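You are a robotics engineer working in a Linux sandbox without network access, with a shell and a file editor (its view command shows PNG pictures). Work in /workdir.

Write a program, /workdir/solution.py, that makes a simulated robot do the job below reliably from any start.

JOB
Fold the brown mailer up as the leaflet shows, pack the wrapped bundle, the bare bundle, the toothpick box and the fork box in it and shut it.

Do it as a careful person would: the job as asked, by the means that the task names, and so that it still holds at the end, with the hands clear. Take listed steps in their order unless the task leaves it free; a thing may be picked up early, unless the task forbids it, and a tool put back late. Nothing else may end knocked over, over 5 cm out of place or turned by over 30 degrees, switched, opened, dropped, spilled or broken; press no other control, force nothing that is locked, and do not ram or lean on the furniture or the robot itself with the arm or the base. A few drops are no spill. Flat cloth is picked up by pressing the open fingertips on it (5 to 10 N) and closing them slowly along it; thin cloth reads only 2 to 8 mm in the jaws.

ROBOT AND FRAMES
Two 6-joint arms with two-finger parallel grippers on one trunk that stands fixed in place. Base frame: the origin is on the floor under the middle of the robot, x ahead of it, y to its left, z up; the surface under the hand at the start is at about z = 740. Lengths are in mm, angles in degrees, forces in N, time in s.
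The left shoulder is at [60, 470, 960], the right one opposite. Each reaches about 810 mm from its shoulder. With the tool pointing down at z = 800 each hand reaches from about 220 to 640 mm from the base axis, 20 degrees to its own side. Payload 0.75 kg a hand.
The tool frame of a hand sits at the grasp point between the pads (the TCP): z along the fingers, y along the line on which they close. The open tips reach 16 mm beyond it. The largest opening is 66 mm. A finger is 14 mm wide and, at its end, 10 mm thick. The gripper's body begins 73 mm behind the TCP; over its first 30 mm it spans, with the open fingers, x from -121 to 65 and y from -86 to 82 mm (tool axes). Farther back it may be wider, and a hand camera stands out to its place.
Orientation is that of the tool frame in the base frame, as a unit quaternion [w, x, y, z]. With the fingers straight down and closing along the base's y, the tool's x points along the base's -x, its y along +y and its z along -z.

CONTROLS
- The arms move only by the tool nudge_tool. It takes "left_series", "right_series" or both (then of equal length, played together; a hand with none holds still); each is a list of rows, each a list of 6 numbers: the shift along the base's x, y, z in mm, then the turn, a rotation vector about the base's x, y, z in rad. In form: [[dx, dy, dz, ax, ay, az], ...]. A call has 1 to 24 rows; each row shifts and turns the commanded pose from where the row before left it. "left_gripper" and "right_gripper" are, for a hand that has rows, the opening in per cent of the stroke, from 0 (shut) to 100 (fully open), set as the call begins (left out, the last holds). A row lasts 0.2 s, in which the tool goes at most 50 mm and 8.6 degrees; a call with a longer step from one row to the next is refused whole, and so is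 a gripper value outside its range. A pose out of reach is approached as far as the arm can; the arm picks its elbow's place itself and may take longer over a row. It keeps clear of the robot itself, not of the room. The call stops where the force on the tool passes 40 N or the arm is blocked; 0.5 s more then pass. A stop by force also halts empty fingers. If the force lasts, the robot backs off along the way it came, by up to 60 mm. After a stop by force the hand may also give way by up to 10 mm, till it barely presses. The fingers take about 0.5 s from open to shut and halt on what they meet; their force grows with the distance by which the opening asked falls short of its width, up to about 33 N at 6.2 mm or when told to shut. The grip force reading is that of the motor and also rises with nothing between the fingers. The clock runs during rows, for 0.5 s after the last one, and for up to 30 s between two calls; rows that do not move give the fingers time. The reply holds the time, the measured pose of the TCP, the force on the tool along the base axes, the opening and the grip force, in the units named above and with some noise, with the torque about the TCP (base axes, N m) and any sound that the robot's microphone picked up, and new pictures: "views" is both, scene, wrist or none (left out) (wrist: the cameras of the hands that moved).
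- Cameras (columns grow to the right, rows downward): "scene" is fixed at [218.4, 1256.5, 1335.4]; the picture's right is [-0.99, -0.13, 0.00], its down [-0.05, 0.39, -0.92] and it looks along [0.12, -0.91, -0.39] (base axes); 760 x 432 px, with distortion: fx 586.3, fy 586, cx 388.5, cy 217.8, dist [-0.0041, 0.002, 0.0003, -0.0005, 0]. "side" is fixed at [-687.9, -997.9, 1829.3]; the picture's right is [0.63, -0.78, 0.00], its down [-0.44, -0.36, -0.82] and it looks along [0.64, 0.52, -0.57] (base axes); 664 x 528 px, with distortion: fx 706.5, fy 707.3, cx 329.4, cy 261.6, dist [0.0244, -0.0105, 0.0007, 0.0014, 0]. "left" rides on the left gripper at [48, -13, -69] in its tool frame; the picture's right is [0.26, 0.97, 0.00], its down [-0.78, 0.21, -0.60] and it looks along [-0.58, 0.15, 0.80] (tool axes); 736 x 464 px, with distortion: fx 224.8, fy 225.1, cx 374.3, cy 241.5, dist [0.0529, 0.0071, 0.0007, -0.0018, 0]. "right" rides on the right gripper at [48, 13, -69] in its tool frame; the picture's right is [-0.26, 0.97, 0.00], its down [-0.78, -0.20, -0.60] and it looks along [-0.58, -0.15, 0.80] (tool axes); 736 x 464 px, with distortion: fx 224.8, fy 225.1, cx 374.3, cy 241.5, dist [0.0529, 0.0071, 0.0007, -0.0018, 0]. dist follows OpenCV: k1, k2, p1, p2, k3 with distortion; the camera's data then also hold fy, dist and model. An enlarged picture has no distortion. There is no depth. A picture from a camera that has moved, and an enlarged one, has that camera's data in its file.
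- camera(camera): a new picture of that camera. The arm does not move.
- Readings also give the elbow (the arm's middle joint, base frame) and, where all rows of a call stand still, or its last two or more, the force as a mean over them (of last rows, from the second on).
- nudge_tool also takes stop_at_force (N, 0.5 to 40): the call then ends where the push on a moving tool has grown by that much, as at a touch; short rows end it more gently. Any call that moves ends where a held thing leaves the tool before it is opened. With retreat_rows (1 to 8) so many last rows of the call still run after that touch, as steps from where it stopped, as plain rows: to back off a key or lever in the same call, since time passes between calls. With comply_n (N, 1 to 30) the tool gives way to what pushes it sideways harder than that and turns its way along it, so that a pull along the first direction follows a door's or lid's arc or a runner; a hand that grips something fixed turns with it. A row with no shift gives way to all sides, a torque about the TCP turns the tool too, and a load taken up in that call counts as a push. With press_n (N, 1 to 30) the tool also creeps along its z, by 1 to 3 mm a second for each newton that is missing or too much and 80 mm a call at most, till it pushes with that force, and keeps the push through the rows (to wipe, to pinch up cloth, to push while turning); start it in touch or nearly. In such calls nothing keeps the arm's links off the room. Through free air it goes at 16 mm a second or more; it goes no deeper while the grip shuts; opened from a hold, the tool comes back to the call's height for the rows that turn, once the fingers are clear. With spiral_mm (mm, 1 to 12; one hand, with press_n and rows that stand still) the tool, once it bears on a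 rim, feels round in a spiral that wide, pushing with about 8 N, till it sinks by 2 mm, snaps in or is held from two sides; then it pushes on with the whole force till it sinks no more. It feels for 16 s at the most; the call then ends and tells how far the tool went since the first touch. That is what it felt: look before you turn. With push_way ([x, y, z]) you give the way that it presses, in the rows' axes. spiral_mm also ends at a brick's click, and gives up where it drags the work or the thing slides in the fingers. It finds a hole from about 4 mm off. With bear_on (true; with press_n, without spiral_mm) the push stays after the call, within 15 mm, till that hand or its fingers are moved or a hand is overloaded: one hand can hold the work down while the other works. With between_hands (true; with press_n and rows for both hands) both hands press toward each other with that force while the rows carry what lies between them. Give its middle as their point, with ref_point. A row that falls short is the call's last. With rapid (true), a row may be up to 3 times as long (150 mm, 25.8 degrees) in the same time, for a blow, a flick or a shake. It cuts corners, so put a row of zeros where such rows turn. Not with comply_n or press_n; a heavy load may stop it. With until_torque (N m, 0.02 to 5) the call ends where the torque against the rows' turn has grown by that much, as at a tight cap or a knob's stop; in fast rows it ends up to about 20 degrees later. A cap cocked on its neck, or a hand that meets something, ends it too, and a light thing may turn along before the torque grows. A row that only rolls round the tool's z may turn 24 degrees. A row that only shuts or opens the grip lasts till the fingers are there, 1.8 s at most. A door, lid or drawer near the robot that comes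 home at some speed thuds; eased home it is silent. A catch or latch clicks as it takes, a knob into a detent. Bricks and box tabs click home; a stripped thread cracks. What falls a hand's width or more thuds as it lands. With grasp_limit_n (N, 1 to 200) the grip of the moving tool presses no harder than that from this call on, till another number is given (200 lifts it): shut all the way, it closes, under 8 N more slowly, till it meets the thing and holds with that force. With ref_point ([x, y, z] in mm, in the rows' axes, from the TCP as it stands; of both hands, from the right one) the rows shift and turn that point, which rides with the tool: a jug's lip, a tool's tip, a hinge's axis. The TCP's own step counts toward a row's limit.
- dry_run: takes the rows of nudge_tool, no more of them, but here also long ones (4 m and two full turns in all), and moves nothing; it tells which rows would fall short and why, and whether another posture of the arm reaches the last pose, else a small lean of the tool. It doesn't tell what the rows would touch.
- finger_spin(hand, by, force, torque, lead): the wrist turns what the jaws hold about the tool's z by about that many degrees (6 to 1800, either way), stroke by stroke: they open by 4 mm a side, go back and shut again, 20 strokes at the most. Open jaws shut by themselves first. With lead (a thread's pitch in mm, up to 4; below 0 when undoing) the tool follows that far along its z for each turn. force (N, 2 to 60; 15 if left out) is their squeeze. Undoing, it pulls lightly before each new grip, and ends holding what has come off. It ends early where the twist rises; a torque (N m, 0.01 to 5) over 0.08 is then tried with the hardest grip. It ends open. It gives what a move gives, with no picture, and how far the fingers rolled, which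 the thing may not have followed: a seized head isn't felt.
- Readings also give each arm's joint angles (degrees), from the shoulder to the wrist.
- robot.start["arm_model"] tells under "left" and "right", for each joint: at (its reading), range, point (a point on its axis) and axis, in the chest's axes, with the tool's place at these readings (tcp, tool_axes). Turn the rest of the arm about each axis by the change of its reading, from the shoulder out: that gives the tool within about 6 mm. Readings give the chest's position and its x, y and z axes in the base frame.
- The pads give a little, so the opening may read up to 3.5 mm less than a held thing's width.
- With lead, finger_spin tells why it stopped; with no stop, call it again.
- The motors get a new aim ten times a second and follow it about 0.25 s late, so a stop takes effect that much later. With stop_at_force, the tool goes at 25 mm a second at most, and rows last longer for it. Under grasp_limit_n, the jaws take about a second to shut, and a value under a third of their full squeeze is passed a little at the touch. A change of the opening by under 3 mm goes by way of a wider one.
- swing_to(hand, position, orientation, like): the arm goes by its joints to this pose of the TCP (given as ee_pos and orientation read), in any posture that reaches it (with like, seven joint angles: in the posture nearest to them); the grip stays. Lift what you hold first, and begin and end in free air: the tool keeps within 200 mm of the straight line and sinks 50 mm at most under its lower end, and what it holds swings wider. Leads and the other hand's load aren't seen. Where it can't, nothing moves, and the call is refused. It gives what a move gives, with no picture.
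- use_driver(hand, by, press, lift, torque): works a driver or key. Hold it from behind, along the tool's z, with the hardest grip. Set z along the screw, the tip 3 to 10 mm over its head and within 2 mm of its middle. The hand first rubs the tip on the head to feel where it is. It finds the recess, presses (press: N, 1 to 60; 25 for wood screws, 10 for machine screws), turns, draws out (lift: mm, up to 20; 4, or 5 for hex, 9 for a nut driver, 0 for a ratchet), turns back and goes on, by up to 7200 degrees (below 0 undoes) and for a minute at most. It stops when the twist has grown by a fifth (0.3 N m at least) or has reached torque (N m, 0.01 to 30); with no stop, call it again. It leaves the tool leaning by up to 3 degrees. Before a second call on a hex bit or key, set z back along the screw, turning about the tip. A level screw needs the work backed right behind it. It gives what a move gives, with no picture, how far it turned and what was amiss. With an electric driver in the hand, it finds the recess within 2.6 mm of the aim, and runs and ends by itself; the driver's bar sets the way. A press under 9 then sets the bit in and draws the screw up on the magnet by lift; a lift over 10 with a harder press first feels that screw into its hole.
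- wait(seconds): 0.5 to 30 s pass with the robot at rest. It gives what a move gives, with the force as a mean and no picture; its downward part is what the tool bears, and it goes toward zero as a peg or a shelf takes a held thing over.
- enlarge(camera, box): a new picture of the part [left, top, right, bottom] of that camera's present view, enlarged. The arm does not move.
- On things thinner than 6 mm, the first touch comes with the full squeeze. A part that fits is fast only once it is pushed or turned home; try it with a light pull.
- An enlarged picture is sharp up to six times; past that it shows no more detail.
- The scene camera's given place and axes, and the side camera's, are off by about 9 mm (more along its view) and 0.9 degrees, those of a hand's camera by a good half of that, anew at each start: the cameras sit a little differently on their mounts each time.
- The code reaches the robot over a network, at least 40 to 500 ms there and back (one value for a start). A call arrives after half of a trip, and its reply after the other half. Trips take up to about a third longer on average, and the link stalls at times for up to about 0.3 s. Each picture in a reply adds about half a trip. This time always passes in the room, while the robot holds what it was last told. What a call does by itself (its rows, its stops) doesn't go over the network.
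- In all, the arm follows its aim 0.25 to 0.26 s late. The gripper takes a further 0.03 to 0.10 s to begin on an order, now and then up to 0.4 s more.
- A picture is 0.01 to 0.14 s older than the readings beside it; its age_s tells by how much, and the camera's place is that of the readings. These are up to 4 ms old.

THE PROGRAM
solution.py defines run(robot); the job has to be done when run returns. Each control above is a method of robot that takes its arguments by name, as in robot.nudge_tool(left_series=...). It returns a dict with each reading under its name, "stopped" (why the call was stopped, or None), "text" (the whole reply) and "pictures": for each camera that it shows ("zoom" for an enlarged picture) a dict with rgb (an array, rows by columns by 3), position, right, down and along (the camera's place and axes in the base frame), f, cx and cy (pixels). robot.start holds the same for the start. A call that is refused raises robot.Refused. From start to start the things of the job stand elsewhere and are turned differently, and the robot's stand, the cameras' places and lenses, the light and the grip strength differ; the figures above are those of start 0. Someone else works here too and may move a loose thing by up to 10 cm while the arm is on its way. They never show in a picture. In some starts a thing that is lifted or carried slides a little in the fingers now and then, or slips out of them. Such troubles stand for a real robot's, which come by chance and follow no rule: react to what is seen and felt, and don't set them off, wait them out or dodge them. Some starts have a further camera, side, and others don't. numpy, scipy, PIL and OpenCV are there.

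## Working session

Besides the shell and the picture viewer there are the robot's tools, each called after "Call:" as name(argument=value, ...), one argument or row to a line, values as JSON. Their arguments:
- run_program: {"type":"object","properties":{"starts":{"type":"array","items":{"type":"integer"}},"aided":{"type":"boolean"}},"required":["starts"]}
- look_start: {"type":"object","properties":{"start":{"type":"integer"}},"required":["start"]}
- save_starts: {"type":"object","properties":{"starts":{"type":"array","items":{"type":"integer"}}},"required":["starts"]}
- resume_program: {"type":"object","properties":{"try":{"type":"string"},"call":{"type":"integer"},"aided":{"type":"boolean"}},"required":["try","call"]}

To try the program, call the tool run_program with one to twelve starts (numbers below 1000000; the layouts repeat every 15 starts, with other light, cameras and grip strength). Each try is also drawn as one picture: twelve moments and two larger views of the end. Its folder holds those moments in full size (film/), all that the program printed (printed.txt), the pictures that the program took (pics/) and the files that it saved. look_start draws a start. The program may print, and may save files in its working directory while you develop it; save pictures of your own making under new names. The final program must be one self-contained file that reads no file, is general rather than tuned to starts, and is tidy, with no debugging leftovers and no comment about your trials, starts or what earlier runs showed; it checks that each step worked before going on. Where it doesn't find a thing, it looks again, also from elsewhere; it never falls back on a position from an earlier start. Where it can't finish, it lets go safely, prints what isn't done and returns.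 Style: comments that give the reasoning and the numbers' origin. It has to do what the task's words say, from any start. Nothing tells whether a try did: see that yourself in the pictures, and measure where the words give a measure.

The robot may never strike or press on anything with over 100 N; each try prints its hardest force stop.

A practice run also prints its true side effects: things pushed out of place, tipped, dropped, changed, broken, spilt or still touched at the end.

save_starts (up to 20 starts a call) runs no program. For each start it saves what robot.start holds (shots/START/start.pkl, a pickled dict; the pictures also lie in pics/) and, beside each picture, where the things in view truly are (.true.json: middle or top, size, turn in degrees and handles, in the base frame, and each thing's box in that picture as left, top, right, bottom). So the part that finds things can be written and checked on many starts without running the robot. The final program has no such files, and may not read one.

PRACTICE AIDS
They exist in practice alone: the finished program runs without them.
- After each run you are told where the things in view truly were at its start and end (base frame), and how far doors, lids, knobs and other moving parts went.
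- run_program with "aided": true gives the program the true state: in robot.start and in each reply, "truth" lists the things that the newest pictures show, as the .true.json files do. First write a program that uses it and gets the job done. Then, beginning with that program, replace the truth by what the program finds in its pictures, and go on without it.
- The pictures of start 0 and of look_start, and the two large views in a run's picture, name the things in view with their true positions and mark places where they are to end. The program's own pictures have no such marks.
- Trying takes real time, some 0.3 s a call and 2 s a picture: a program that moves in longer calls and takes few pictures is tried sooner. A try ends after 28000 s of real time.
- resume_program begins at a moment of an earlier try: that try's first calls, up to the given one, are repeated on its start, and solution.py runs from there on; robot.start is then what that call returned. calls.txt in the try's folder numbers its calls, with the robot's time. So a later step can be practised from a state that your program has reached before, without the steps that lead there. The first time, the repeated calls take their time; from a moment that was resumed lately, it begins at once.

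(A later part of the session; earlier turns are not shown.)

```bash
cd /workdir; cat src/a_math.py src/b_kin.py src/c_mailer.py
```

```text
import time
import numpy as np
import cv2
from scipy.optimize import least_squares
from scipy.spatial.transform import Rotation

HANDS = ("left", "right")
SIDE = {"left": 1.0, "right": -1.0}     # sign of y on each hand's own side
EX, EY, EZ = np.eye(3)
TABLE = 740.0
OPEN = 66.0                             # the widest opening
TIP = np.array([0.0, 0.0, 16.0])        # the middle between the fingers' ends (tool frame)
PAD_X, PAD_Y = 7.0, 9.5                 # half a finger's width, and its thickness


def unit(v):
    v = np.asarray(v, float)
    return v / np.linalg.norm(v)


def rot(axis, degrees):
    return cv2.Rodrigues(unit(axis) * np.radians(degrees))[0]


def expm(vector):
    return cv2.Rodrigues(np.asarray(vector, float))[0]


def logm(R):
    return Rotation.from_matrix(R).as_rotvec()


def pose(R=np.eye(3), p=(0, 0, 0)):
    T = np.eye(4)
    T[:3, :3], T[:3, 3] = R, p
    return T


def inv(T):
    return pose(T[:3, :3].T, -T[:3, :3].T @ T[:3, 3])


def apply(T, points):
    return np.asarray(points, float) @ T[:3, :3].T + T[:3, 3]


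def tip_of(T):
    return apply(T, TIP)


def turn_about(point, axis, degrees):
    R = rot(axis, degrees)
    return pose(R, point - R @ point)


def blend(A, B, s):
    """The pose a share s of the way from A to B."""
    R = expm(s * logm(B[:3, :3] @ A[:3, :3].T)) @ A[:3, :3]
    return pose(R, (1 - s) * A[:3, 3] + s * B[:3, 3])


def read_pose(reply, hand):
    w, x, y, z = reply[hand + "_orientation"]
    return pose(Rotation.from_quat([x, y, z, w]).as_matrix(), reply[hand + "_ee_pos"])


def read_joints(reply, hand):
    """The six joints that move; the third of the seven readings is a dummy."""
    return np.delete(np.array(reply[hand + "_joint angles"], float), 2)


def twist(x):
    """The pose of a small shift (mm) and turn (rad)."""
    return pose(expm(x[3:6]), x[:3])


def untwist(T):
    return np.concatenate([T[:3, 3], logm(T[:3, :3])])


def on_table(x, y, yaw):
    return pose(rot(EZ, yaw), (x, y, TABLE))


def yaw_of(T):
    return np.degrees(np.arctan2(T[1, 0], T[0, 0]))


def spread(mm, degrees):
    """Six standard deviations, for a shift and a turn."""
    return np.concatenate([np.broadcast_to(mm, 3), np.radians(np.broadcast_to(degrees, 3))])


class Trouble(Exception):
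    """A step did not work and could not be put right."""


class Chain:
    """An arm's kinematics. The right arm reads as the mirror image of the left one."""

    def __init__(self, start, hand):
        model = start["arm_model"][hand]
        points = np.array(model["point"])
        self.side = SIDE[hand]
        self.shoulder = points[1] + np.round(start["chest position"], -1)
        self.upper = np.linalg.norm(points[3] - points[1])
        self.fore = np.linalg.norm(points[5] - points[3])
        self.hand = np.linalg.norm(model["tcp"] - points[5])
        elbow = points[3] - points[1]
        self.crank = np.degrees(np.arctan2(np.hypot(*elbow[:2]), elbow[2])) - model["at"][1]
        self.range = np.delete(np.array(model["range"]), 2, 0)

    def frames(self, q):
        """The tool's pose, and each joint's axis and a point on it."""
        s = self.side
        R1 = rot(EZ, -s * q[0])
        elbow = self.shoulder + R1 @ rot(EY, q[1] + self.crank) @ EZ * self.upper
        R3 = R1 @ rot(EY, q[1] + q[2])
        wrist = elbow + R3[:, 2] * self.fore
        R4 = R3 @ rot(EZ, -s * q[3])
        R5 = R4 @ rot(EY, q[4])
        R6 = R5 @ rot(EZ, -s * q[5])
        axes = np.array([-s * EZ, R1[:, 1], R1[:, 1], -s * R3[:, 2], R4[:, 1], -s * R5[:, 2]])
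        points = np.array([self.shoulder, self.shoulder, elbow, wrist, wrist, wrist])
        return pose(R6, wrist + R6[:, 2] * self.hand), axes, points

    def forward(self, q):
        return self.frames(q)[0]

    def inverse(self, T, near):
        """Elbow-up joints for a pose; of the two wrist postures the one nearer to `near`."""
        s = self.side
        w = T[:3, 3] - T[:3, 2] * self.hand - self.shoulder
        d = min(np.linalg.norm(w), self.upper + self.fore - 0.5)
        lean = np.arctan2(np.hypot(w[0], w[1]), w[2])
        a = np.arccos((self.upper ** 2 + d * d - self.fore ** 2) / (2 * self.upper * d))
        b = np.arccos((self.fore ** 2 + d * d - self.upper ** 2) / (2 * self.fore * d))
        q0 = -s * np.degrees(np.arctan2(w[1], w[0]))
        q1 = np.degrees(lean - a) - self.crank
        q2 = np.degrees(lean + b) - q1
        M = (rot(EZ, -s * q0) @ rot(EY, q1 + q2)).T @ T[:3, :3]
        roll = -s * np.degrees(np.arctan2(M[1, 2], M[0, 2]))
        bend = np.degrees(np.arccos(np.clip(M[2, 2], -1, 1)))
        spin = -s * np.degrees(np.arctan2(M[2, 1], -M[2, 0]))
        options = np.array([[q0, q1, q2, roll, bend, spin], [q0, q1, q2, roll + 180, -bend, spin + 180]])
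        options = (options + 180) % 360 - 180
        outside = np.maximum(self.range[:, 0] - options, options - self.range[:, 1]).clip(0).sum(1)
        return options[np.argmin(np.abs(options - near).sum(1) + 20 * outside)]

    def between(self, a, b, s):
        """A share s of the way from joints a to b: the tips go straight, and the wrist turns as its ranges allow."""
        A, B = self.forward(a), self.forward(b)
        R = (self.forward(a + s * (b - a)) if np.abs(b - a).max() > 60 else blend(A, B, s))[:3, :3]
        return pose(R, (1 - s) * tip_of(A) + s * tip_of(B) - R @ TIP)

    def margin(self, T, near):
        """How far a pose is inside the arm's limits: the least of the joints' room in degrees and the reach in mm."""
        q = self.inverse(T, near)
        reach = self.upper + self.fore - np.linalg.norm(T[:3, 3] - T[:3, 2] * self.hand - self.shoulder)
        return min(reach, (q - self.range[:, 0]).min(), (self.range[:, 1] - q).min())


# ---------------------------------------------------------------------------
# The mailer. Its frame: origin in the middle of the floor panel's underside, X toward the lid,
# Y to the left, Z up. All sizes (mm) were measured on rectified pictures of the flat blank.
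# ---------------------------------------------------------------------------
CARD = 3.0
HALF_DEPTH, HALF_LENGTH, WALL = 55.5, 137.2, 56.8      # between the creases
LID_X, TUCK_X, TUCK_END = 112.3, 220.4, 272.0
EAR_Y, WING_Y, TOP_Y, INNER_Y, INNER_END = 133.8, 126.2, 194.4, 201.0, 255.0


def both_halves(points):
    return points + [(x, -y) for x, y in points[::-1]]


def die_cut():
    """name: (parent, point on the crease, way from the crease into the panel, outline)."""
    ear = [(58.0, EAR_Y), (58.0, 180.5), (61.5, 184.5), (94.0, 184.5), (109.0, 160.0), (110.5, EAR_Y)]
    wing = [(113.5, WING_Y), (115.5, 134.0), (121.5, 144.0), (131.0, 154.0), (144.5, 164.0), (161.0, 174.0),
            (197.0, 174.0), (213.0, WING_Y)]
    panels = {
        "floor": (None, None, None, both_halves([(-HALF_DEPTH, HALF_LENGTH), (HALF_DEPTH, HALF_LENGTH)])),
        "front": ("floor", (-HALF_DEPTH, 0), (-1, 0), both_halves(
            [(-101.0, 0.1), (-104.0, 8.0), (-112.0, 11.0), (-112.0, EAR_Y), (-HALF_DEPTH, EAR_Y)])),
        "back": ("floor", (HALF_DEPTH, 0), (1, 0), both_halves([(HALF_DEPTH, EAR_Y), (LID_X, EAR_Y)])),
        "lid": ("back", (LID_X, 0), (1, 0), both_halves([(LID_X, WING_Y), (TUCK_X, WING_Y)])),
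        "tuck": ("lid", (TUCK_X, 0), (1, 0), both_halves(
            [(TUCK_X, 122.5), (251.0, 122.0), (261.5, 119.0), (269.0, 111.5), (TUCK_END, 101.0)])),
    }
    for hand, s in SIDE.items():
        for name, parent, y, outline in (
                ("front ear", "front", EAR_Y, [(-x, y) for x, y in ear]),
                ("back ear", "back", EAR_Y, ear),
                ("wing", "lid", WING_Y, wing),
                ("outer", "floor", HALF_LENGTH, [(-56.3, HALF_LENGTH), (-56.3, TOP_Y), (56.3, TOP_Y), (56.3, HALF_LENGTH)]),
                ("top", hand + " outer", TOP_Y, [(-52.5, TOP_Y), (-52.5, INNER_Y), (52.5, INNER_Y), (52.5, TOP_Y)]),
                ("inner", hand + " top", INNER_Y, [(-52.5, INNER_Y), (-50.8, INNER_END), (50.8, INNER_END), (52.5, INNER_Y)])):
            panels[f"{hand} {name}"] = (parent, (0, s * y), (0, s), [(a, s * b) for a, b in outline])
    return panels


PANELS = die_cut()
NAMES = list(PANELS)
HINGES = NAMES[1:]
MAP_ORIGIN, MAP_SCALE = np.array([-130.0, -280.0]), 2


def panel_map():
    """The flat blank as a raster of panel numbers (-1: no card)."""
    raster = np.full((560 * MAP_SCALE, 420 * MAP_SCALE), -1, np.int16)
    for k, name in enumerate(NAMES):
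        corners = (np.array(PANELS[name][3]) - MAP_ORIGIN) * MAP_SCALE
        cv2.fillPoly(raster, [np.round(corners).astype(np.int32)], k)
    return raster


PANEL_MAP = panel_map()


def panel_at(flat):
    cell = np.round(np.clip((flat[..., :2] - MAP_ORIGIN) * MAP_SCALE, 0, np.array(PANEL_MAP.shape[::-1]) - 1))
    cell = cell.astype(int)
    return PANEL_MAP[cell[..., 1], cell[..., 0]]


def panel_poses(frame, angles):
    """For each panel the pose that takes its flat coordinates (z = 0 in mid-card) to the base frame."""
    poses = {"floor": frame @ pose(p=(0, 0, CARD / 2))}
    for name in HINGES:
        parent, point, way, _ = PANELS[name]
        poses[name] = poses[parent] @ turn_about(np.append(point, 0.0), np.cross(np.append(way, 0), EZ),
                                                 angles.get(name, 0.0))
    return poses


def edge_samples(spacing=7.0):
    """Points along every panel's rim: panel number, flat place, outward normal, and whether it is a cut edge."""
    rows = []
    for k, name in enumerate(NAMES):
        corners = np.array(PANELS[name][3], float)
        for a, b in zip(corners, np.roll(corners, -1, 0)):
            length = np.linalg.norm(b - a)
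            if length < 6:
                continue
            normal = np.array([b[1] - a[1], a[0] - b[0]]) / length
            if panel_at((a + b) / 2 + 1.5 * normal) == k:
                normal = -normal
            count = max(1, int(length / spacing))
            for s in (np.arange(count) + 0.5) / count:
                point = a + s * (b - a)
                beyond = panel_at(point + 1.2 * normal)
                joined = beyond >= 0 and (PANELS[NAMES[beyond]][0] == name or PANELS[name][0] == NAMES[beyond])
                rows.append([k, *point, *normal, not joined])
    return np.array(rows)


RIM = edge_samples()
```

```bash
cd /workdir; cat src/d_view.py src/e_fit.py
```

```text
# ---------------------------------------------------------------------------
# Pictures
# ---------------------------------------------------------------------------
class View:
    """One picture, made free of distortion, with its camera's pose (x right, y down, z along)."""

    def __init__(self, picture):
        rgb = np.ascontiguousarray(picture["rgb"], np.uint8)
        self.K = np.array([[picture["f"], 0, picture["cx"]], [0, picture.get("fy", picture["f"]), picture["cy"]], [0, 0, 1]])
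        if picture.get("dist") is not None:
            rgb = cv2.undistort(rgb, self.K, np.array(picture["dist"], float))
        axes = np.array([picture["right"], picture["down"], picture["along"]], float).T
        self.given = pose(Rotation.from_matrix(axes).as_matrix(), picture["position"])
        self.pose = self.given
        self.rgb = rgb
        self.size = np.array(rgb.shape[1::-1])
        # Logarithms turn shade and colour cast into plain offsets; the 6 tames the grain in the dark.
        log = np.log(cv2.GaussianBlur(rgb.astype(np.float32), (0, 0), 0.7) + 6)
        self.light = log.mean(2)
        self.warm = log[..., 0] - log[..., 2]
        self.green = log[..., 1] - (log[..., 0] + log[..., 2]) / 2
        self.dark = np.percentile(self.light, 90) - 1.15

    def project(self, points, camera=None):
        c = apply(inv(self.pose if camera is None else camera), points)
        depth = np.maximum(c[..., 2:], 1.0)
        return c[..., :2] / depth * self.K[[0, 1], [0, 1]] + self.K[:2, 2], c[..., 2]

    def rays(self, pixels):
        xy = (np.asarray(pixels, float) - self.K[:2, 2]) / self.K[[0, 1], [0, 1]]
        return np.concatenate([xy, np.ones_like(xy[..., :1])], -1) @ self.pose[:3, :3].T

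    def on_plane(self, pixels, z):
        rays = self.rays(pixels)
        return self.pose[:3, 3] + rays * ((z - self.pose[2, 3]) / rays[..., 2:])

    def inside(self, pixels, border=0):
        return ((pixels >= border) & (pixels <= self.size - 1 - border)).all(-1)


def sample(image, pixels):
    pixels = np.asarray(pixels, np.float32)
    if not pixels.size:
        return np.zeros(pixels.shape[:-1] + image.shape[2:], image.dtype)
    flat = pixels.reshape(-1, pixels.shape[-2], 2)
    return cv2.remap(image, flat[..., 0], flat[..., 1], cv2.INTER_LINEAR,
                     borderMode=cv2.BORDER_REPLICATE).reshape(pixels.shape[:-1] + image.shape[2:])


def cast(poses, origin, rays):
    """For rays from one origin: the first panel hit (-1: none), and at what multiple of the ray."""
    first = np.full(rays.shape[:-1], -1)
    reach = np.full(rays.shape[:-1], np.inf)
    for k, name in enumerate(NAMES):
        T = poses[name]
        o, d = (origin - T[:3, 3]) @ T[:3, :3], rays @ T[:3, :3]
        t = -o[2] / np.where(np.abs(d[..., 2]) < 1e-9, 1e-9, d[..., 2])
        hit = (t > 0) & (t < reach) & (panel_at(o + t[..., None] * d) == k)
        first[hit], reach[hit] = k, t[hit]
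    return first, reach


def lineage(name):
    """The hinges that move a panel."""
    return [] if name == "floor" else lineage(PANELS[name][0]) + [name]


MOVED_BY = np.array([[hinge in lineage(name) for hinge in HINGES] for name in NAMES])


def outline_points(view, poses):
    """Rim points that the model shows against something other than card: panel, place, pixel, outward way."""
    panel = RIM[:, 0].astype(int)
    T = np.array([poses[name] for name in NAMES])[panel]
    mid = np.einsum("nij,nj->ni", T[:, :3, :2], RIM[:, 1:3]) + T[:, :3, 3]
    out = np.einsum("nij,nj->ni", T[:, :3, :2], RIM[:, 3:5])
    face = T[:, :3, 2]
    eye = view.pose[:3, 3]
    # The plane through the eye and the edge touches the card at whichever face lies farther out.
    across = np.cross(np.cross(face, out), mid - eye)
    across *= np.sign((across * out).sum(1, keepdims=True)) / np.linalg.norm(across, axis=1, keepdims=True)
    points = mid + face * np.sign((across * face).sum(1, keepdims=True)) * CARD / 2
    pixels, depth = view.project(points)
    way = (across @ view.pose[:3, :3])[:, :2]
    way /= np.linalg.norm(way, axis=1, keepdims=True) + 1e-9
    keep = (depth > 25) & view.inside(pixels, 4)
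    _, reach = cast(poses, eye, mid - 0.7 * out - eye)
    keep &= reach > 1 - 2.5 / np.maximum(depth, 1)
    behind, _ = cast(poses, eye, view.rays(np.stack([pixels + way * 3, pixels + way * 6])))
    keep &= (behind < 0).all(0)
    return panel[keep], points[keep], pixels[keep], way[keep]


def peak(score, curve):
    """Per row: where the score is highest, refined by a parabola through the curve, and that score."""
    best = np.clip(score.argmax(1), 1, score.shape[1] - 2)
    rows = np.arange(len(best))
    a, b, c = curve[rows, best - 1], curve[rows, best], curve[rows, best + 1]
    return best + np.clip(0.5 * (a - c) / np.minimum(a - 2 * b + c, -1e-6), -1, 1), score[rows, best]


def find_outline(view, pixels, way, span):
    """Along each normal: the offset (px) of the step from warm card to paler ground, and a 0..1 weight."""
    steps = np.arange(-span - 5, span + 6)
    where = pixels[:, None] + way[:, None] * steps[None, :, None]
    warm, light = sample(view.warm, where), sample(view.light, where)
    n = len(steps) - 10

    def band(values, first):
        return sum(values[:, first + k:first + k + n] for k in range(3)) / 3
    drop = band(warm, 1) - band(warm, 7)
    lit = np.minimum(band(light, 0), band(light, 8)) > view.dark
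    slope = warm[:, 4:4 + n] - warm[:, 6:6 + n]
    score = np.where(lit & (drop > 0.18), slope, 0) * (1 - 0.5 * (steps[5:-5] / span) ** 2)
    offset, height = peak(score, slope)
    hidden = ~lit[:, max(0, span - 3):span + 4].any(1) & (height <= 0.04)
    return offset - span, np.where(hidden, -1.0, height > 0.04)


def pull_of(view, points, way):
    """Pixels gained along `way` per mm that each point moves, in the camera's axes; and the points in those axes."""
    c = apply(inv(view.pose), points)
    return np.column_stack([way, -(way * c[:, :2]).sum(1) / c[:, 2]]) * view.K[0, 0] / c[:, 2:], c


class Fit:
    """Fits the mailer's frame, its creases and the cameras' poses to the edges in some pictures.

    Each unknown is tied to its first value by a standard deviation; a crease without one stays as given.
    """

    def __init__(self, views, frame, angles, frame_sd, angle_sd, camera_sd, spans):
        self.views, self.frame, self.angles = views, frame, dict(angles)
        first = [frame, np.array([angles.get(name, 0.0) for name in HINGES])] + [view.pose for view in views]
        sd = np.concatenate([frame_sd, [angle_sd.get(name, 0) for name in HINGES], *camera_sd])
        stiffness = 1 / np.maximum(sd, 1e-5) ** 2
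        for span in spans:
            found = [self.measure(view, span) for view in views]
            for _ in range(3):
                J, miss, weight = self.linearise(found, span)
                now = np.array([self.angles.get(name, 0.0) for name in HINGES])
                drift = np.concatenate([untwist(inv(first[0]) @ self.frame), now - first[1]]
                                       + [untwist(inv(T) @ view.pose) for T, view in zip(first[2:], views)])
                # Wide searches find many wrong edges, so they count for less against the first values.
                self.evidence = J.T @ (J * weight[:, None])
                tie = stiffness * max(1.0, span / 3) ** 2
                step = np.linalg.solve(self.evidence + np.diag(tie), J.T @ (weight * miss) - tie * drift)
                self.frame = self.frame @ twist(step[:6])
                self.angles = dict(zip(HINGES, now + step[6:6 + len(HINGES)]))
                for k, view in enumerate(views):
                    view.pose = view.pose @ twist(step[6 + len(HINGES) + 6 * k:])
        self.doubt = dict(zip(HINGES, np.sqrt(np.diag(np.linalg.inv(self.evidence + np.diag(stiffness))))[6:]))
        self.panel = np.concatenate([f[0] for f in found])
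        self.matched = weight > 0.4
        self.share = self.matched.mean() if len(weight) else 0.0

    def measure(self, view, span):
        poses = panel_poses(self.frame, self.angles)
        panel, points, pixels, way = outline_points(view, poses)
        offset, weight = find_outline(view, pixels, way, span)
        seen = weight >= 0
        T = np.array([inv(poses[name]) for name in NAMES])[panel]
        flat = np.einsum("nij,nj->ni", T[:, :3, :3], points) + T[:, :3, 3]
        return panel[seen], flat[seen], (pixels + way * offset[:, None])[seen], way[seen], weight[seen]

    def linearise(self, found, span):
        poses = panel_poses(self.frame, self.angles)
        stack = np.array([poses[name] for name in NAMES])
        pivots = np.array([apply(poses[name], [*PANELS[name][1], 0]) for name in HINGES])
        axes = np.array([poses[name][:3, :3] @ np.cross([*PANELS[name][2], 0], EZ) for name in HINGES])
        blocks, misses, weights = [], [], []
        for k, (view, (panel, flat, target, way, weight)) in enumerate(zip(self.views, found)):
            points = np.einsum("nij,nj->ni", stack[panel, :3, :3], flat) + stack[panel, :3, 3]
            miss = ((target - view.project(points)[0]) * way).sum(1)
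            pull, c = pull_of(view, points, way)
            world = pull @ view.pose[:3, :3].T
            J = np.zeros((len(panel), 6 + len(HINGES) + 6 * len(self.views)))
            J[:, :3] = world @ self.frame[:3, :3]
            J[:, 3:6] = np.cross(points - self.frame[:3, 3], world) @ self.frame[:3, :3]
            lever = np.cross(points[:, None] - pivots, world[:, None])
            J[:, 6:6 + len(HINGES)] = np.radians((lever * axes).sum(2)) * MOVED_BY[panel]
            J[:, 6 + len(HINGES) + 6 * k:][:, :6] = np.column_stack([-pull, -np.cross(c, pull)])
            blocks.append(J)
            misses.append(miss)
            weights.append(weight / (1 + (miss / (0.3 * span)) ** 2) ** 2)
        return np.concatenate(blocks), np.concatenate(misses), np.concatenate(weights)


def table_warmth(view):
    """How warm the bare table looks in this camera. Card lies 0.4 above it, and nothing large lies below."""
    grid = np.stack(np.meshgrid(np.arange(270, 640, 8.0), np.arange(-450, 500, 8.0), [TABLE]), -1).reshape(-1, 3)
    pixels, depth = view.project(grid)
    pixels = pixels[view.inside(pixels) & (depth > 20)]
    if len(pixels) < 50:
        raise Trouble("a picture does not show the table")
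    warm = sample(view.warm, pixels)[sample(view.light, pixels) > view.dark + 0.3]
    low = np.percentile(warm, 15)
    return np.median(warm[warm < low + 0.18])


def find_blank(view):
    """The flat blank's rough frame, as seen from the view's pose, and the share of the picture that agrees."""
    cell, corner = 5.0, np.array([-50.0, -550.0])
    grid = np.stack(np.meshgrid(corner[0] + cell * np.arange(200), corner[1] + cell * np.arange(220), [TABLE]), -1)[:, :, 0]
    pixels, depth = view.project(grid)
    warm = sample(view.warm, pixels) - table_warmth(view)
    seen = view.inside(pixels) & (depth > 20) & (sample(view.light, pixels) > view.dark)
    card = (np.where((warm > 0.22) & (warm < 0.65), 1, -1) * seen).astype(np.float32)
    around = np.stack(np.meshgrid(*[cell * np.arange(-62, 63)] * 2), -1)
    best = (-np.inf,)
    for yaw in np.arange(-45.0, 46, 3):
        shape = (panel_at(around @ rot(EZ, yaw)[:2, :2]) >= 0).astype(np.uint8)
        template = (2.0 * shape - cv2.dilate(shape, np.ones((11, 11), np.uint8))).astype(np.float32)
        _, score, _, at = cv2.minMaxLoc(cv2.matchTemplate(card, template, cv2.TM_CCORR))
        if score > best[0]:
            shown = (np.abs(template) * seen[at[1]:at[1] + 125, at[0]:at[0] + 125]).sum()
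            best = (score, on_table(*(corner + cell * (np.array(at) + 62)), yaw), score / max(shown, 2000))
    return best[1], best[2]


def finger_edges():
    """Points on the outline of the open fingers' ends (tool frame), the outline's way there, and the way out."""
    rows = []
    for s in (1, -1):
        for u in np.arange(3.0, 36, 3):
            rows.append([(8.3 + 0.2 * u, s * (OPEN / 2 + 2.3 + 0.434 * u), 16 - u), (0.2, s * 0.434, -1), (1, s * 0.3, 0.3)])
            rows.append([(-1.5 - 0.361 * u, s * (OPEN / 2 + 0.099 * u), 16 - u), (-0.361, s * 0.099, -1), (-1, -s, 0)])
        rows += [[(x, s * OPEN / 2, 16), (1, 0, 0), (0, -s, 1)] for x in (1.0, 3.4, 5.8)]
    return np.array(rows).transpose(1, 0, 2)


MOUNT_SD = spread((3, 3, 6), 0.35)       # the task's "good half" of 9 mm and 0.9 degrees, most along the view


def fit_mount(views, given):
    """Where a hand camera sits in the tool frame, from its open black fingers; also that fit's information."""
    points, along, outward = finger_edges()
    view, x = views[0], np.zeros(6)
    grey = np.median([v.rgb.astype(np.float32).mean(2) for v in views], 0).astype(np.float32)
    for span in (26, 16, 8, 4, 3):
        mount = given @ twist(x)
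        pixels = view.project(points, mount)[0]
        way = (view.project(points + along, mount)[0] - pixels)[:, ::-1] * [1, -1]
        way *= (np.sign(((view.project(points + outward, mount)[0] - pixels) * way).sum(1)) / np.hypot(*way.T))[:, None]
        steps = np.arange(-span - 3, span + 4)
        profile = sample(grey, pixels[:, None] + way[:, None] * steps[None, :, None])
        slope = profile[:, 4:-2] - profile[:, 2:-4]
        offset, height = peak(slope * (profile[:, 6:] > 1.6 * profile[:, :-6]), slope)
        target, seen = pixels + way * (offset - span)[:, None], height > 12

        def misses(x):
            miss = ((view.project(points, given @ twist(x))[0] - target) * way).sum(1)
            return np.concatenate([miss * seen / max(0.7, span / 6), x / MOUNT_SD])
        result = least_squares(misses, x, loss="cauchy", x_scale=MOUNT_SD)
        x = result.x
    if (seen & (np.abs(result.fun[:-6]) < 1.5)).mean() < 0.6:
        raise Trouble("a hand camera does not show its fingertips")
    return given @ twist(x), result.jac.T @ result.jac
```

```bash
cd /workdir; cat src/f_arm.py src/g_calib.py src/h_job.py src/y_debug.py; cat build.sh
```

```text
# ---------------------------------------------------------------------------
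# Moving the arms
# ---------------------------------------------------------------------------
# A joint rests behind its command by sag and friction. In degrees, fitted to logged free moves:
# SAG per N m of the arm's own weight, and DRAG plus LOAD_DRAG per N m against the way it last turned.
SAG = np.array([0, 0.2, 0.083, 0.3, 0.18, 0])
DRAG = np.array([0.17, 0.62, 0.0, 0.15, 0.28, 0.18])
LOAD_DRAG = np.array([0, 0.08, 0.15, 0, 0, 0])
GIVE = 1 / np.array([2.4, 4.6, 4.0, 0.9, 1.4, 0.3])       # degrees per N m from outside
NO_PUSH = np.zeros(3)


class Arm:
    """Turns wanted true poses into commanded ones, and readings into true poses."""

    def __init__(self, start, hand):
        self.name = hand
        self.chain = Chain(start, hand)
        self.offset = np.zeros(6)        # true joint angles less their readings
        self.given_mount = inv(read_pose(start, hand)) @ View(start["pictures"][hand]).given
        self.mount = self.given_mount    # the camera in the tool frame
        self.update(start)
        self.trim = np.zeros(6)          # what is learnt of the lag beyond the fitted figures
        self.rebase()

    def update(self, reply):
        self.joints = self.chain.inverse(read_pose(reply, self.name), read_joints(reply, self.name))
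        self.opening = reply[self.name + "_opening"]
        self.force = np.array(reply[self.name + "_ft_force"])

    @property
    def pose(self):
        return self.chain.forward(self.joints + self.offset)

    @property
    def goal(self):
        return self.chain.forward(self.aim + self.offset)

    def margin(self, T):
        return self.chain.margin(T, self.aim)

    def weight_torque(self, q):
        """N m at each joint, from rough link masses (kg) of an arm of this size."""
        T, axes, points = self.chain.frames(q)
        elbow, wrist = points[2], points[3]
        links = ((0.8, 0.69 * elbow + 0.31 * points[0], 2), (0.32, 0.65 * elbow + 0.35 * wrist, 3),
                 (0.41, 0.15 * elbow + 0.85 * wrist, 4), (0.72, apply(T, [-8, 0, -100]), 6))
        torque = np.zeros(6)
        for mass, centre, carried_by in links:
            torque[:carried_by] += (np.cross(centre - points, -0.00981 * mass * EZ) * axes).sum(1)[:carried_by]
        return torque

    def command(self, q):
        load = self.weight_torque(q)
        T, axes, points = self.chain.frames(q)
        effort = (np.cross(tip_of(T) - points, self.push / 1000) * axes).sum(1)
        friction = self.heading * (DRAG + LOAD_DRAG * np.abs(load - effort))
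        return self.chain.forward(q - SAG * load + GIVE * effort + friction + self.trim)

    def rebase(self):
        """At the start and after a stop the robot is told to stay just where it is."""
        self.aim = self.joints.copy()    # the readings that the last row asked for
        self.heading = np.zeros(6)       # -1..1: which way each joint last turned
        self.push = NO_PUSH              # N that the fingertips are to put on what they touch
        self.sent = self.command(self.aim)

    def row(self, T, push):
        """The row that brings the tool to the true pose T, pushing there with that force."""
        q = self.chain.inverse(T, self.aim + self.offset) - self.offset
        self.heading = np.clip(self.heading + (q - self.aim) / 0.15, -1, 1)
        self.aim, self.push = q, push
        before, self.sent = self.sent, self.command(q)
        return [*(self.sent[:3, 3] - before[:3, 3]), *logm(self.sent[:3, :3] @ before[:3, :3].T)]


def hand_pose(place, along, across, point=TIP):
    """The TCP pose with the tool's `point` at `place`, the fingers pointing `along`, the camera toward `across`."""
    z = unit(along)
    x = unit(across - z * np.dot(across, z))
    R = np.column_stack([x, np.cross(z, x), z])
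    return pose(R, place - R @ point)


class Rig:
    """Both arms, moved together along paths of true poses."""

    def __init__(self, robot):
        self.robot = robot
        self.arms = {hand: Arm(robot.start, hand) for hand in HANDS}
        self.reply = robot.start

    def move(self, paths, speed=120.0, grip=None, free=(), views=None, pause=0, **options):
        """Runs each hand through its list of poses; the k-th poses of both hands are reached together.

        Hands named in `free` end in free air, so what they miss their aim by is learnt as trim.
        """
        paths = {hand: [w if isinstance(w, tuple) else (w, NO_PUSH) for w in (path if isinstance(path, list) else [path])]
                 for hand, path in paths.items()}
        steps = {hand: [] for hand in paths}
        last = {hand: (self.arms[hand].aim + self.arms[hand].offset, self.arms[hand].push) for hand in paths}
        for k in range(max(map(len, paths.values()))):
            goal, rows = {}, 1
            for hand, path in paths.items():
                chain, (T, push), (q, pushed) = self.arms[hand].chain, path[min(k, len(path) - 1)], last[hand]
                if chain.margin(T, q) < 0:
                    raise Trouble(f"the {hand} arm does not reach far enough")
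                goal[hand] = chain.inverse(T, q), push
                # A row lasts 0.2 s. One degree counts as 5 mm, which leaves the lag's share room within a row's limits.
                change = untwist(inv(chain.forward(q)) @ T)
                turn = max(np.degrees(np.linalg.norm(change[3:])), np.abs(goal[hand][0] - q)[3:].max() * 0.8)
                rows = max(rows, max(np.linalg.norm(change[:3]), 5 * turn) / (0.2 * speed), np.linalg.norm(push - pushed) / 3)
            count = int(np.ceil(rows - 0.05))
            for hand in paths:
                (a, push_a), (b, push_b) = last[hand], goal[hand]
                steps[hand] += [(self.arms[hand].chain.between(a, b, s), push_a + s * (push_b - push_a))
                                for s in np.arange(1, count + 1) / count]
            last = goal
        for hand in paths:
            steps[hand] += [steps[hand][-1]] * pause
        total = len(next(iter(steps.values())))
        for first in range(0, total, 24):
            call = {hand + "_series": [self.arms[hand].row(*step) for step in steps[hand][first:first + 24]] for hand in paths}
            if first == 0:
                call.update({hand + "_gripper": float(np.clip(mm / 0.66, 0, 100)) for hand, mm in (grip or {}).items()})
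            if views and first + 24 >= total:
                call["views"] = views
            self.reply = self.robot.nudge_tool(**call, **options)
            for arm in self.arms.values():
                arm.update(self.reply)
            TRACE(self, paths)
            short = [hand for hand in paths if self.reply["stopped"] or hand + " hand out of reach" in self.reply["text"]]
            for hand in short:
                self.arms[hand].rebase()
            if short:
                return self.reply
        for hand in free:
            arm = self.arms[hand]
            arm.trim += 0.6 * np.clip(arm.aim - arm.joints, -0.6, 0.6)
        return self.reply


# ---------------------------------------------------------------------------
# Calibration: the flat blank is a target of known shape for the hand cameras
# ---------------------------------------------------------------------------
OFFSET_SD = np.array([1.0, 1.5, 1.5, 2.5, 2.5, 2.5])      # degrees; together the task's 2 to 6
STILL = spread(0, 0)


def sight_blank(view):
    """A camera's pose in the flat blank's frame and the information on it, or None if the blank is not clear."""
    frame, agreement = find_blank(view)
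    if agreement < 0.5:
        return None
    fit = Fit([view], frame, {}, STILL, {}, [spread(20, 4)], (20, 14, 10, 6, 4, 3, 3))
    if fit.matched.sum() < 60 or fit.share < 0.6:
        return None
    return inv(frame) @ view.pose, fit.evidence[-6:, -6:]


def calibrate(arms, sightings, mounts, frames):
    """Sets the arms' joint offsets and camera mounts; returns the blank's frames.

    A sighting is (hand, joint readings, number of the blank's frame, camera pose in it, information).
    """
    # The joints' play lets a camera lie about 0.7 mm and 0.12 degrees off any rigid model.
    play = np.diag(spread(0.7, 0.12) ** 2)
    roots = [np.linalg.cholesky(np.linalg.inv(np.linalg.inv(s[4] + 1e-4 * np.linalg.inv(play)) + play)).T for s in sightings]

    def unpack(x):
        hands = {hand: (x[12 * k:][:6], mounts[hand][0] @ twist(x[12 * k + 6:])) for k, hand in enumerate(HANDS)}
        return hands, [frame @ twist([*x[24 + 3 * k:][:2], 0, 0, 0, x[26 + 3 * k]]) for k, frame in enumerate(frames)]

    def misses(x):
        hands, placed = unpack(x)
        out = [root @ untwist(inv(placed[k] @ seen) @ arms[hand].chain.forward(q + hands[hand][0]) @ hands[hand][1])
               for root, (hand, q, k, seen, _) in zip(roots, sightings)]
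        for k, hand in enumerate(HANDS):
            out += [x[12 * k:][:6] / OFFSET_SD, np.linalg.cholesky(mounts[hand][1]).T @ x[12 * k + 6:][:6]]
        return np.concatenate(out)
    result = least_squares(misses, np.zeros(24 + 3 * len(frames)), loss="soft_l1", f_scale=2.0, x_scale="jac")
    hands, placed = unpack(result.x)
    for hand in HANDS:
        arms[hand].offset, arms[hand].mount = hands[hand]
    return placed, np.linalg.norm(result.fun[:6 * len(sightings)].reshape(-1, 6), axis=1)


class Cell(Rig):
    """The arms together with what is known of the cameras and the mailer."""

    def __init__(self, robot):
        super().__init__(robot)
        self.frame = None                # the mailer's pose
        self.angles = {name: 0.0 for name in HINGES}
        self.scene = None                # the scene camera's true pose

    def at(self, hand, place, along=(0, 0, -1), across=(-1, 0, 0), point=TIP):
        """A hand's pose, given in the mailer's frame as for the left hand and mirrored for the right one."""
        mirror = np.array([1, SIDE[hand], 1])
        return self.frame @ hand_pose(mirror * place, mirror * along, mirror * across, mirror * point)

    def hand_view(self, hand, picture):
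        view = View(picture)
        view.pose = self.arms[hand].pose @ self.arms[hand].mount
        return view

    def survey(self):
        """Finds the blank and calibrates both arms and the scene camera on it."""
        start = self.robot.start
        self.frame = find_blank(View(start["pictures"]["left"]))[0]
        stations = (((-30, 170, 190), (0, 0, -1), (-1, 0.6, 0)), ((-70, 140, 120), (0.35, -0.2, -1), (-1, 0.1, 0)),
                    ((10, 200, 120), (0, -0.5, -1), (-0.2, 1, 0)), ((-70, 200, 90), (0.1, -0.4, -1), (-0.8, 0.8, 0)),
                    ((-40, 130, 110), (-0.1, 0, -1), (-1, -0.3, 0)))
        sightings, views = [], {hand: [] for hand in HANDS}
        for station in stations:
            reply = self.move({hand: self.at(hand, *station) for hand in HANDS}, free=HANDS, views="wrist", pause=1)
            for hand in HANDS:
                view = self.hand_view(hand, reply["pictures"][hand])
                views[hand].append(view)
                seen = sight_blank(view)
                if seen:
                    sightings.append((hand, self.arms[hand].joints, 0, *seen))
        mounts = {hand: fit_mount(views[hand], self.arms[hand].given_mount) for hand in HANDS}
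        (self.frame,), misses = calibrate(self.arms, sightings, mounts, [self.frame])
        view = View(self.robot.camera(camera="scene")["pictures"]["scene"])
        self.scene = self.frame @ sight_blank(view)[0]
        self.scene_K = view.K
        LOG("survey", len(sightings), misses, self.frame[:2, 3], yaw_of(self.frame), *[self.arms[h].offset for h in HANDS])


import pickle
_LOG = []
_T0 = time.time()
def LOG(*a):
    _LOG.append(' '.join(np.array2string(np.asarray(x), precision=1, suppress_small=True, max_line_width=300, formatter={'float_kind': lambda v: '%.1f' % v, 'int_kind': str}) if isinstance(x, np.ndarray) else ('%.2f' % x if isinstance(x, float) else str(x)) for x in a))
    open('log.txt', 'w').write('\n'.join(_LOG) + '\n')
_CALLS = [0]
QUIET = [0]; JERR = [0]
DATA = []
def TRACE(rig, paths):
    for h in paths:
        a = rig.arms[h]; DATA.append((h, a.chain.inverse(a.sent, a.joints), a.joints.copy(), a.force.copy(), np.array(rig.reply[h + '_torque']), a.weight_torque(a.joints), a.heading.copy(), a.aim.copy()))
    pickle.dump(DATA, open('data.pkl', 'wb'))
    if QUIET[0] and not rig.reply['stopped'] and 'out of reach' not in rig.reply['text']: return
    r = rig.reply
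    o = ['  #%d t=%.1f' % (rig.robot.n, r['time_s'])]
    for h in paths:
        a = rig.arms[h]
        F = getattr(rig, 'frame', np.eye(4))
        o += [h[0].upper(), apply(inv(F), tip_of(a.pose)), 'err', (tip_of(a.pose) - tip_of(a.goal)) @ F[:3, :3], 'F', np.round(a.force).astype(int)] + (['op', '%.1f' % a.opening] if a.opening > 0.3 else [])
    if JERR[0]: o += [np.round(10 * (rig.arms[h].joints - rig.arms[h].aim)).astype(int) for h in paths]
    if r['stopped']: o += ['STOPPED', r['stopped'][:230]]
    extra = [l for l in r['text'].split('\n') if not l.startswith(('time_s', 'left', 'right', 'chest')) and l.strip()]
    if 'truth' in r: o += [ANG(r)]
    LOG(*o, *[e[:150] for e in extra if 'picture' not in e and 'camera' not in e and not e.startswith('stop')], *[l[:200] for l in r['text'].split('\n') if 'out of reach' in l])
def ANG(r):
    return ' '.join('%s=%.1f' % (t['name'][13:].replace('left ', 'L').replace('right ', 'R').replace(' wall', '').replace(' ', '_'), t['now']) for t in r.get('truth', []) if 'now' in t and abs(t['now']) > 0.25) + ' | ' + ' '.join('%d,%d,%d/%d/%d' % (*t['centre'], t['yaw']+90, t['tilt']) for t in r.get('truth', []) if t['name'] == 'brown mailer')
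class Counting:
    def __init__(self, robot, n=0):
        self._r, self.n, self.start, self.Refused = robot, n, robot.start, robot.Refused
    def __getattr__(self, name):
        f = getattr(self._r, name)
        def g(**k):
            self.n += 1
            return f(**k)
        return g
def SAVE(job, name):
    r, rep = job.robot, job.reply
    job.robot = None; job.reply = {k: v for k, v in rep.items() if k != 'pictures'}
    d = dict(job.__dict__); d['arms'] = {h: dict(a.__dict__, chain=a.chain.__dict__) for h, a in job.arms.items()}
    pickle.dump((r.n, d), open('ck_%s.pkl' % name, 'wb'))
    job.robot, job.reply = r, rep
    LOG('CHECKPOINT', name, 'call', r.n, 'real %.0f' % (time.time() - _T0))
def LOAD(cls, robot, path):
    n, d = pickle.load(open(path, 'rb'))
    job = cls.__new__(cls); job.__dict__.update(d); job.robot = Counting(robot, n); job.arms = {}
    for h, a in d['arms'].items():
        arm = Arm.__new__(Arm); arm.push = NO_PUSH; arm.__dict__.update(a); arm.chain = Chain.__new__(Chain); arm.chain.__dict__.update(a['chain']); job.arms[h] = arm
    return job
_SN = [0]
def SNAP(job, tag, centre=(0, 0, 40), width=420, cam='scene'):
    c = apply(inv(job.scene), apply(job.frame, centre)); uv = c[:2] / c[2] * job.scene_K[0, 0] + job.scene_K[:2, 2]; w = width / c[2] * job.scene_K[0, 0]
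    x0 = np.clip(uv[0] - w / 2, 0, 760 - w); y0 = np.clip(uv[1] - w * 0.284, 0, 432 - w * .568)
    r = job.robot.enlarge(camera='scene', box=[int(x0), int(y0), int(x0 + w), int(y0 + w * 0.568)])
    im = np.ascontiguousarray(r['pictures']['zoom']['rgb'][..., ::-1]).copy(); _SN[0] += 1
    cv2.putText(im, '%d %s' % (_SN[0], tag), (5, 24), 0, 0.8, (0, 0, 255), 2); cv2.imwrite('snap_%02d.jpg' % _SN[0], im)
    LOG('SNAP', _SN[0], tag, ANG(r))
    return r

def feel(j,hand,way,far,lag=1.3,step=1.0):
    a=j.arms[hand]; way=unit(way); T=a.goal; e0=(tip_of(a.goal)-tip_of(a.pose))@way; best=e0; tr=[]; q=QUIET[0]; QUIET[0]=1
    for s in np.arange(step,far+.01,step):
        j.move({hand:pose(p=way*s)@T},speed=10); e=(tip_of(a.goal)-tip_of(a.pose))@way; tr.append((e,-a.force@way)); best=min(best,e)
        if e-max(best,-0.5)>lag: break
    QUIET[0]=q
    LOG('feel',hand,apply(inv(j.frame),tip_of(a.pose)),'lag',np.array(tr)[-8:,0],'F',np.array(tr)[-8:,1])

def MV(j,*a,**k):
    r=j.move(*a,**k)
    if r['stopped'] or 'out of reach' in r['text']: SNAP(j,'stop',(-20,0,60),450); raise Trouble('stop')
    return r
def run(robot):
    try: go(robot)
    except Trouble as e: LOG('TROUBLE',e)
def NOW(r,name):
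    for t in r.get('truth',[]):
        if t['name']=='brown mailer '+name: return t['now']
    return np.nan
#!/bin/sh
# usage: build.sh exp/eNN.py
cd /workdir; cat src/[a-y]_*.py "$@" > solution.py; python3 -m py_compile solution.py
```

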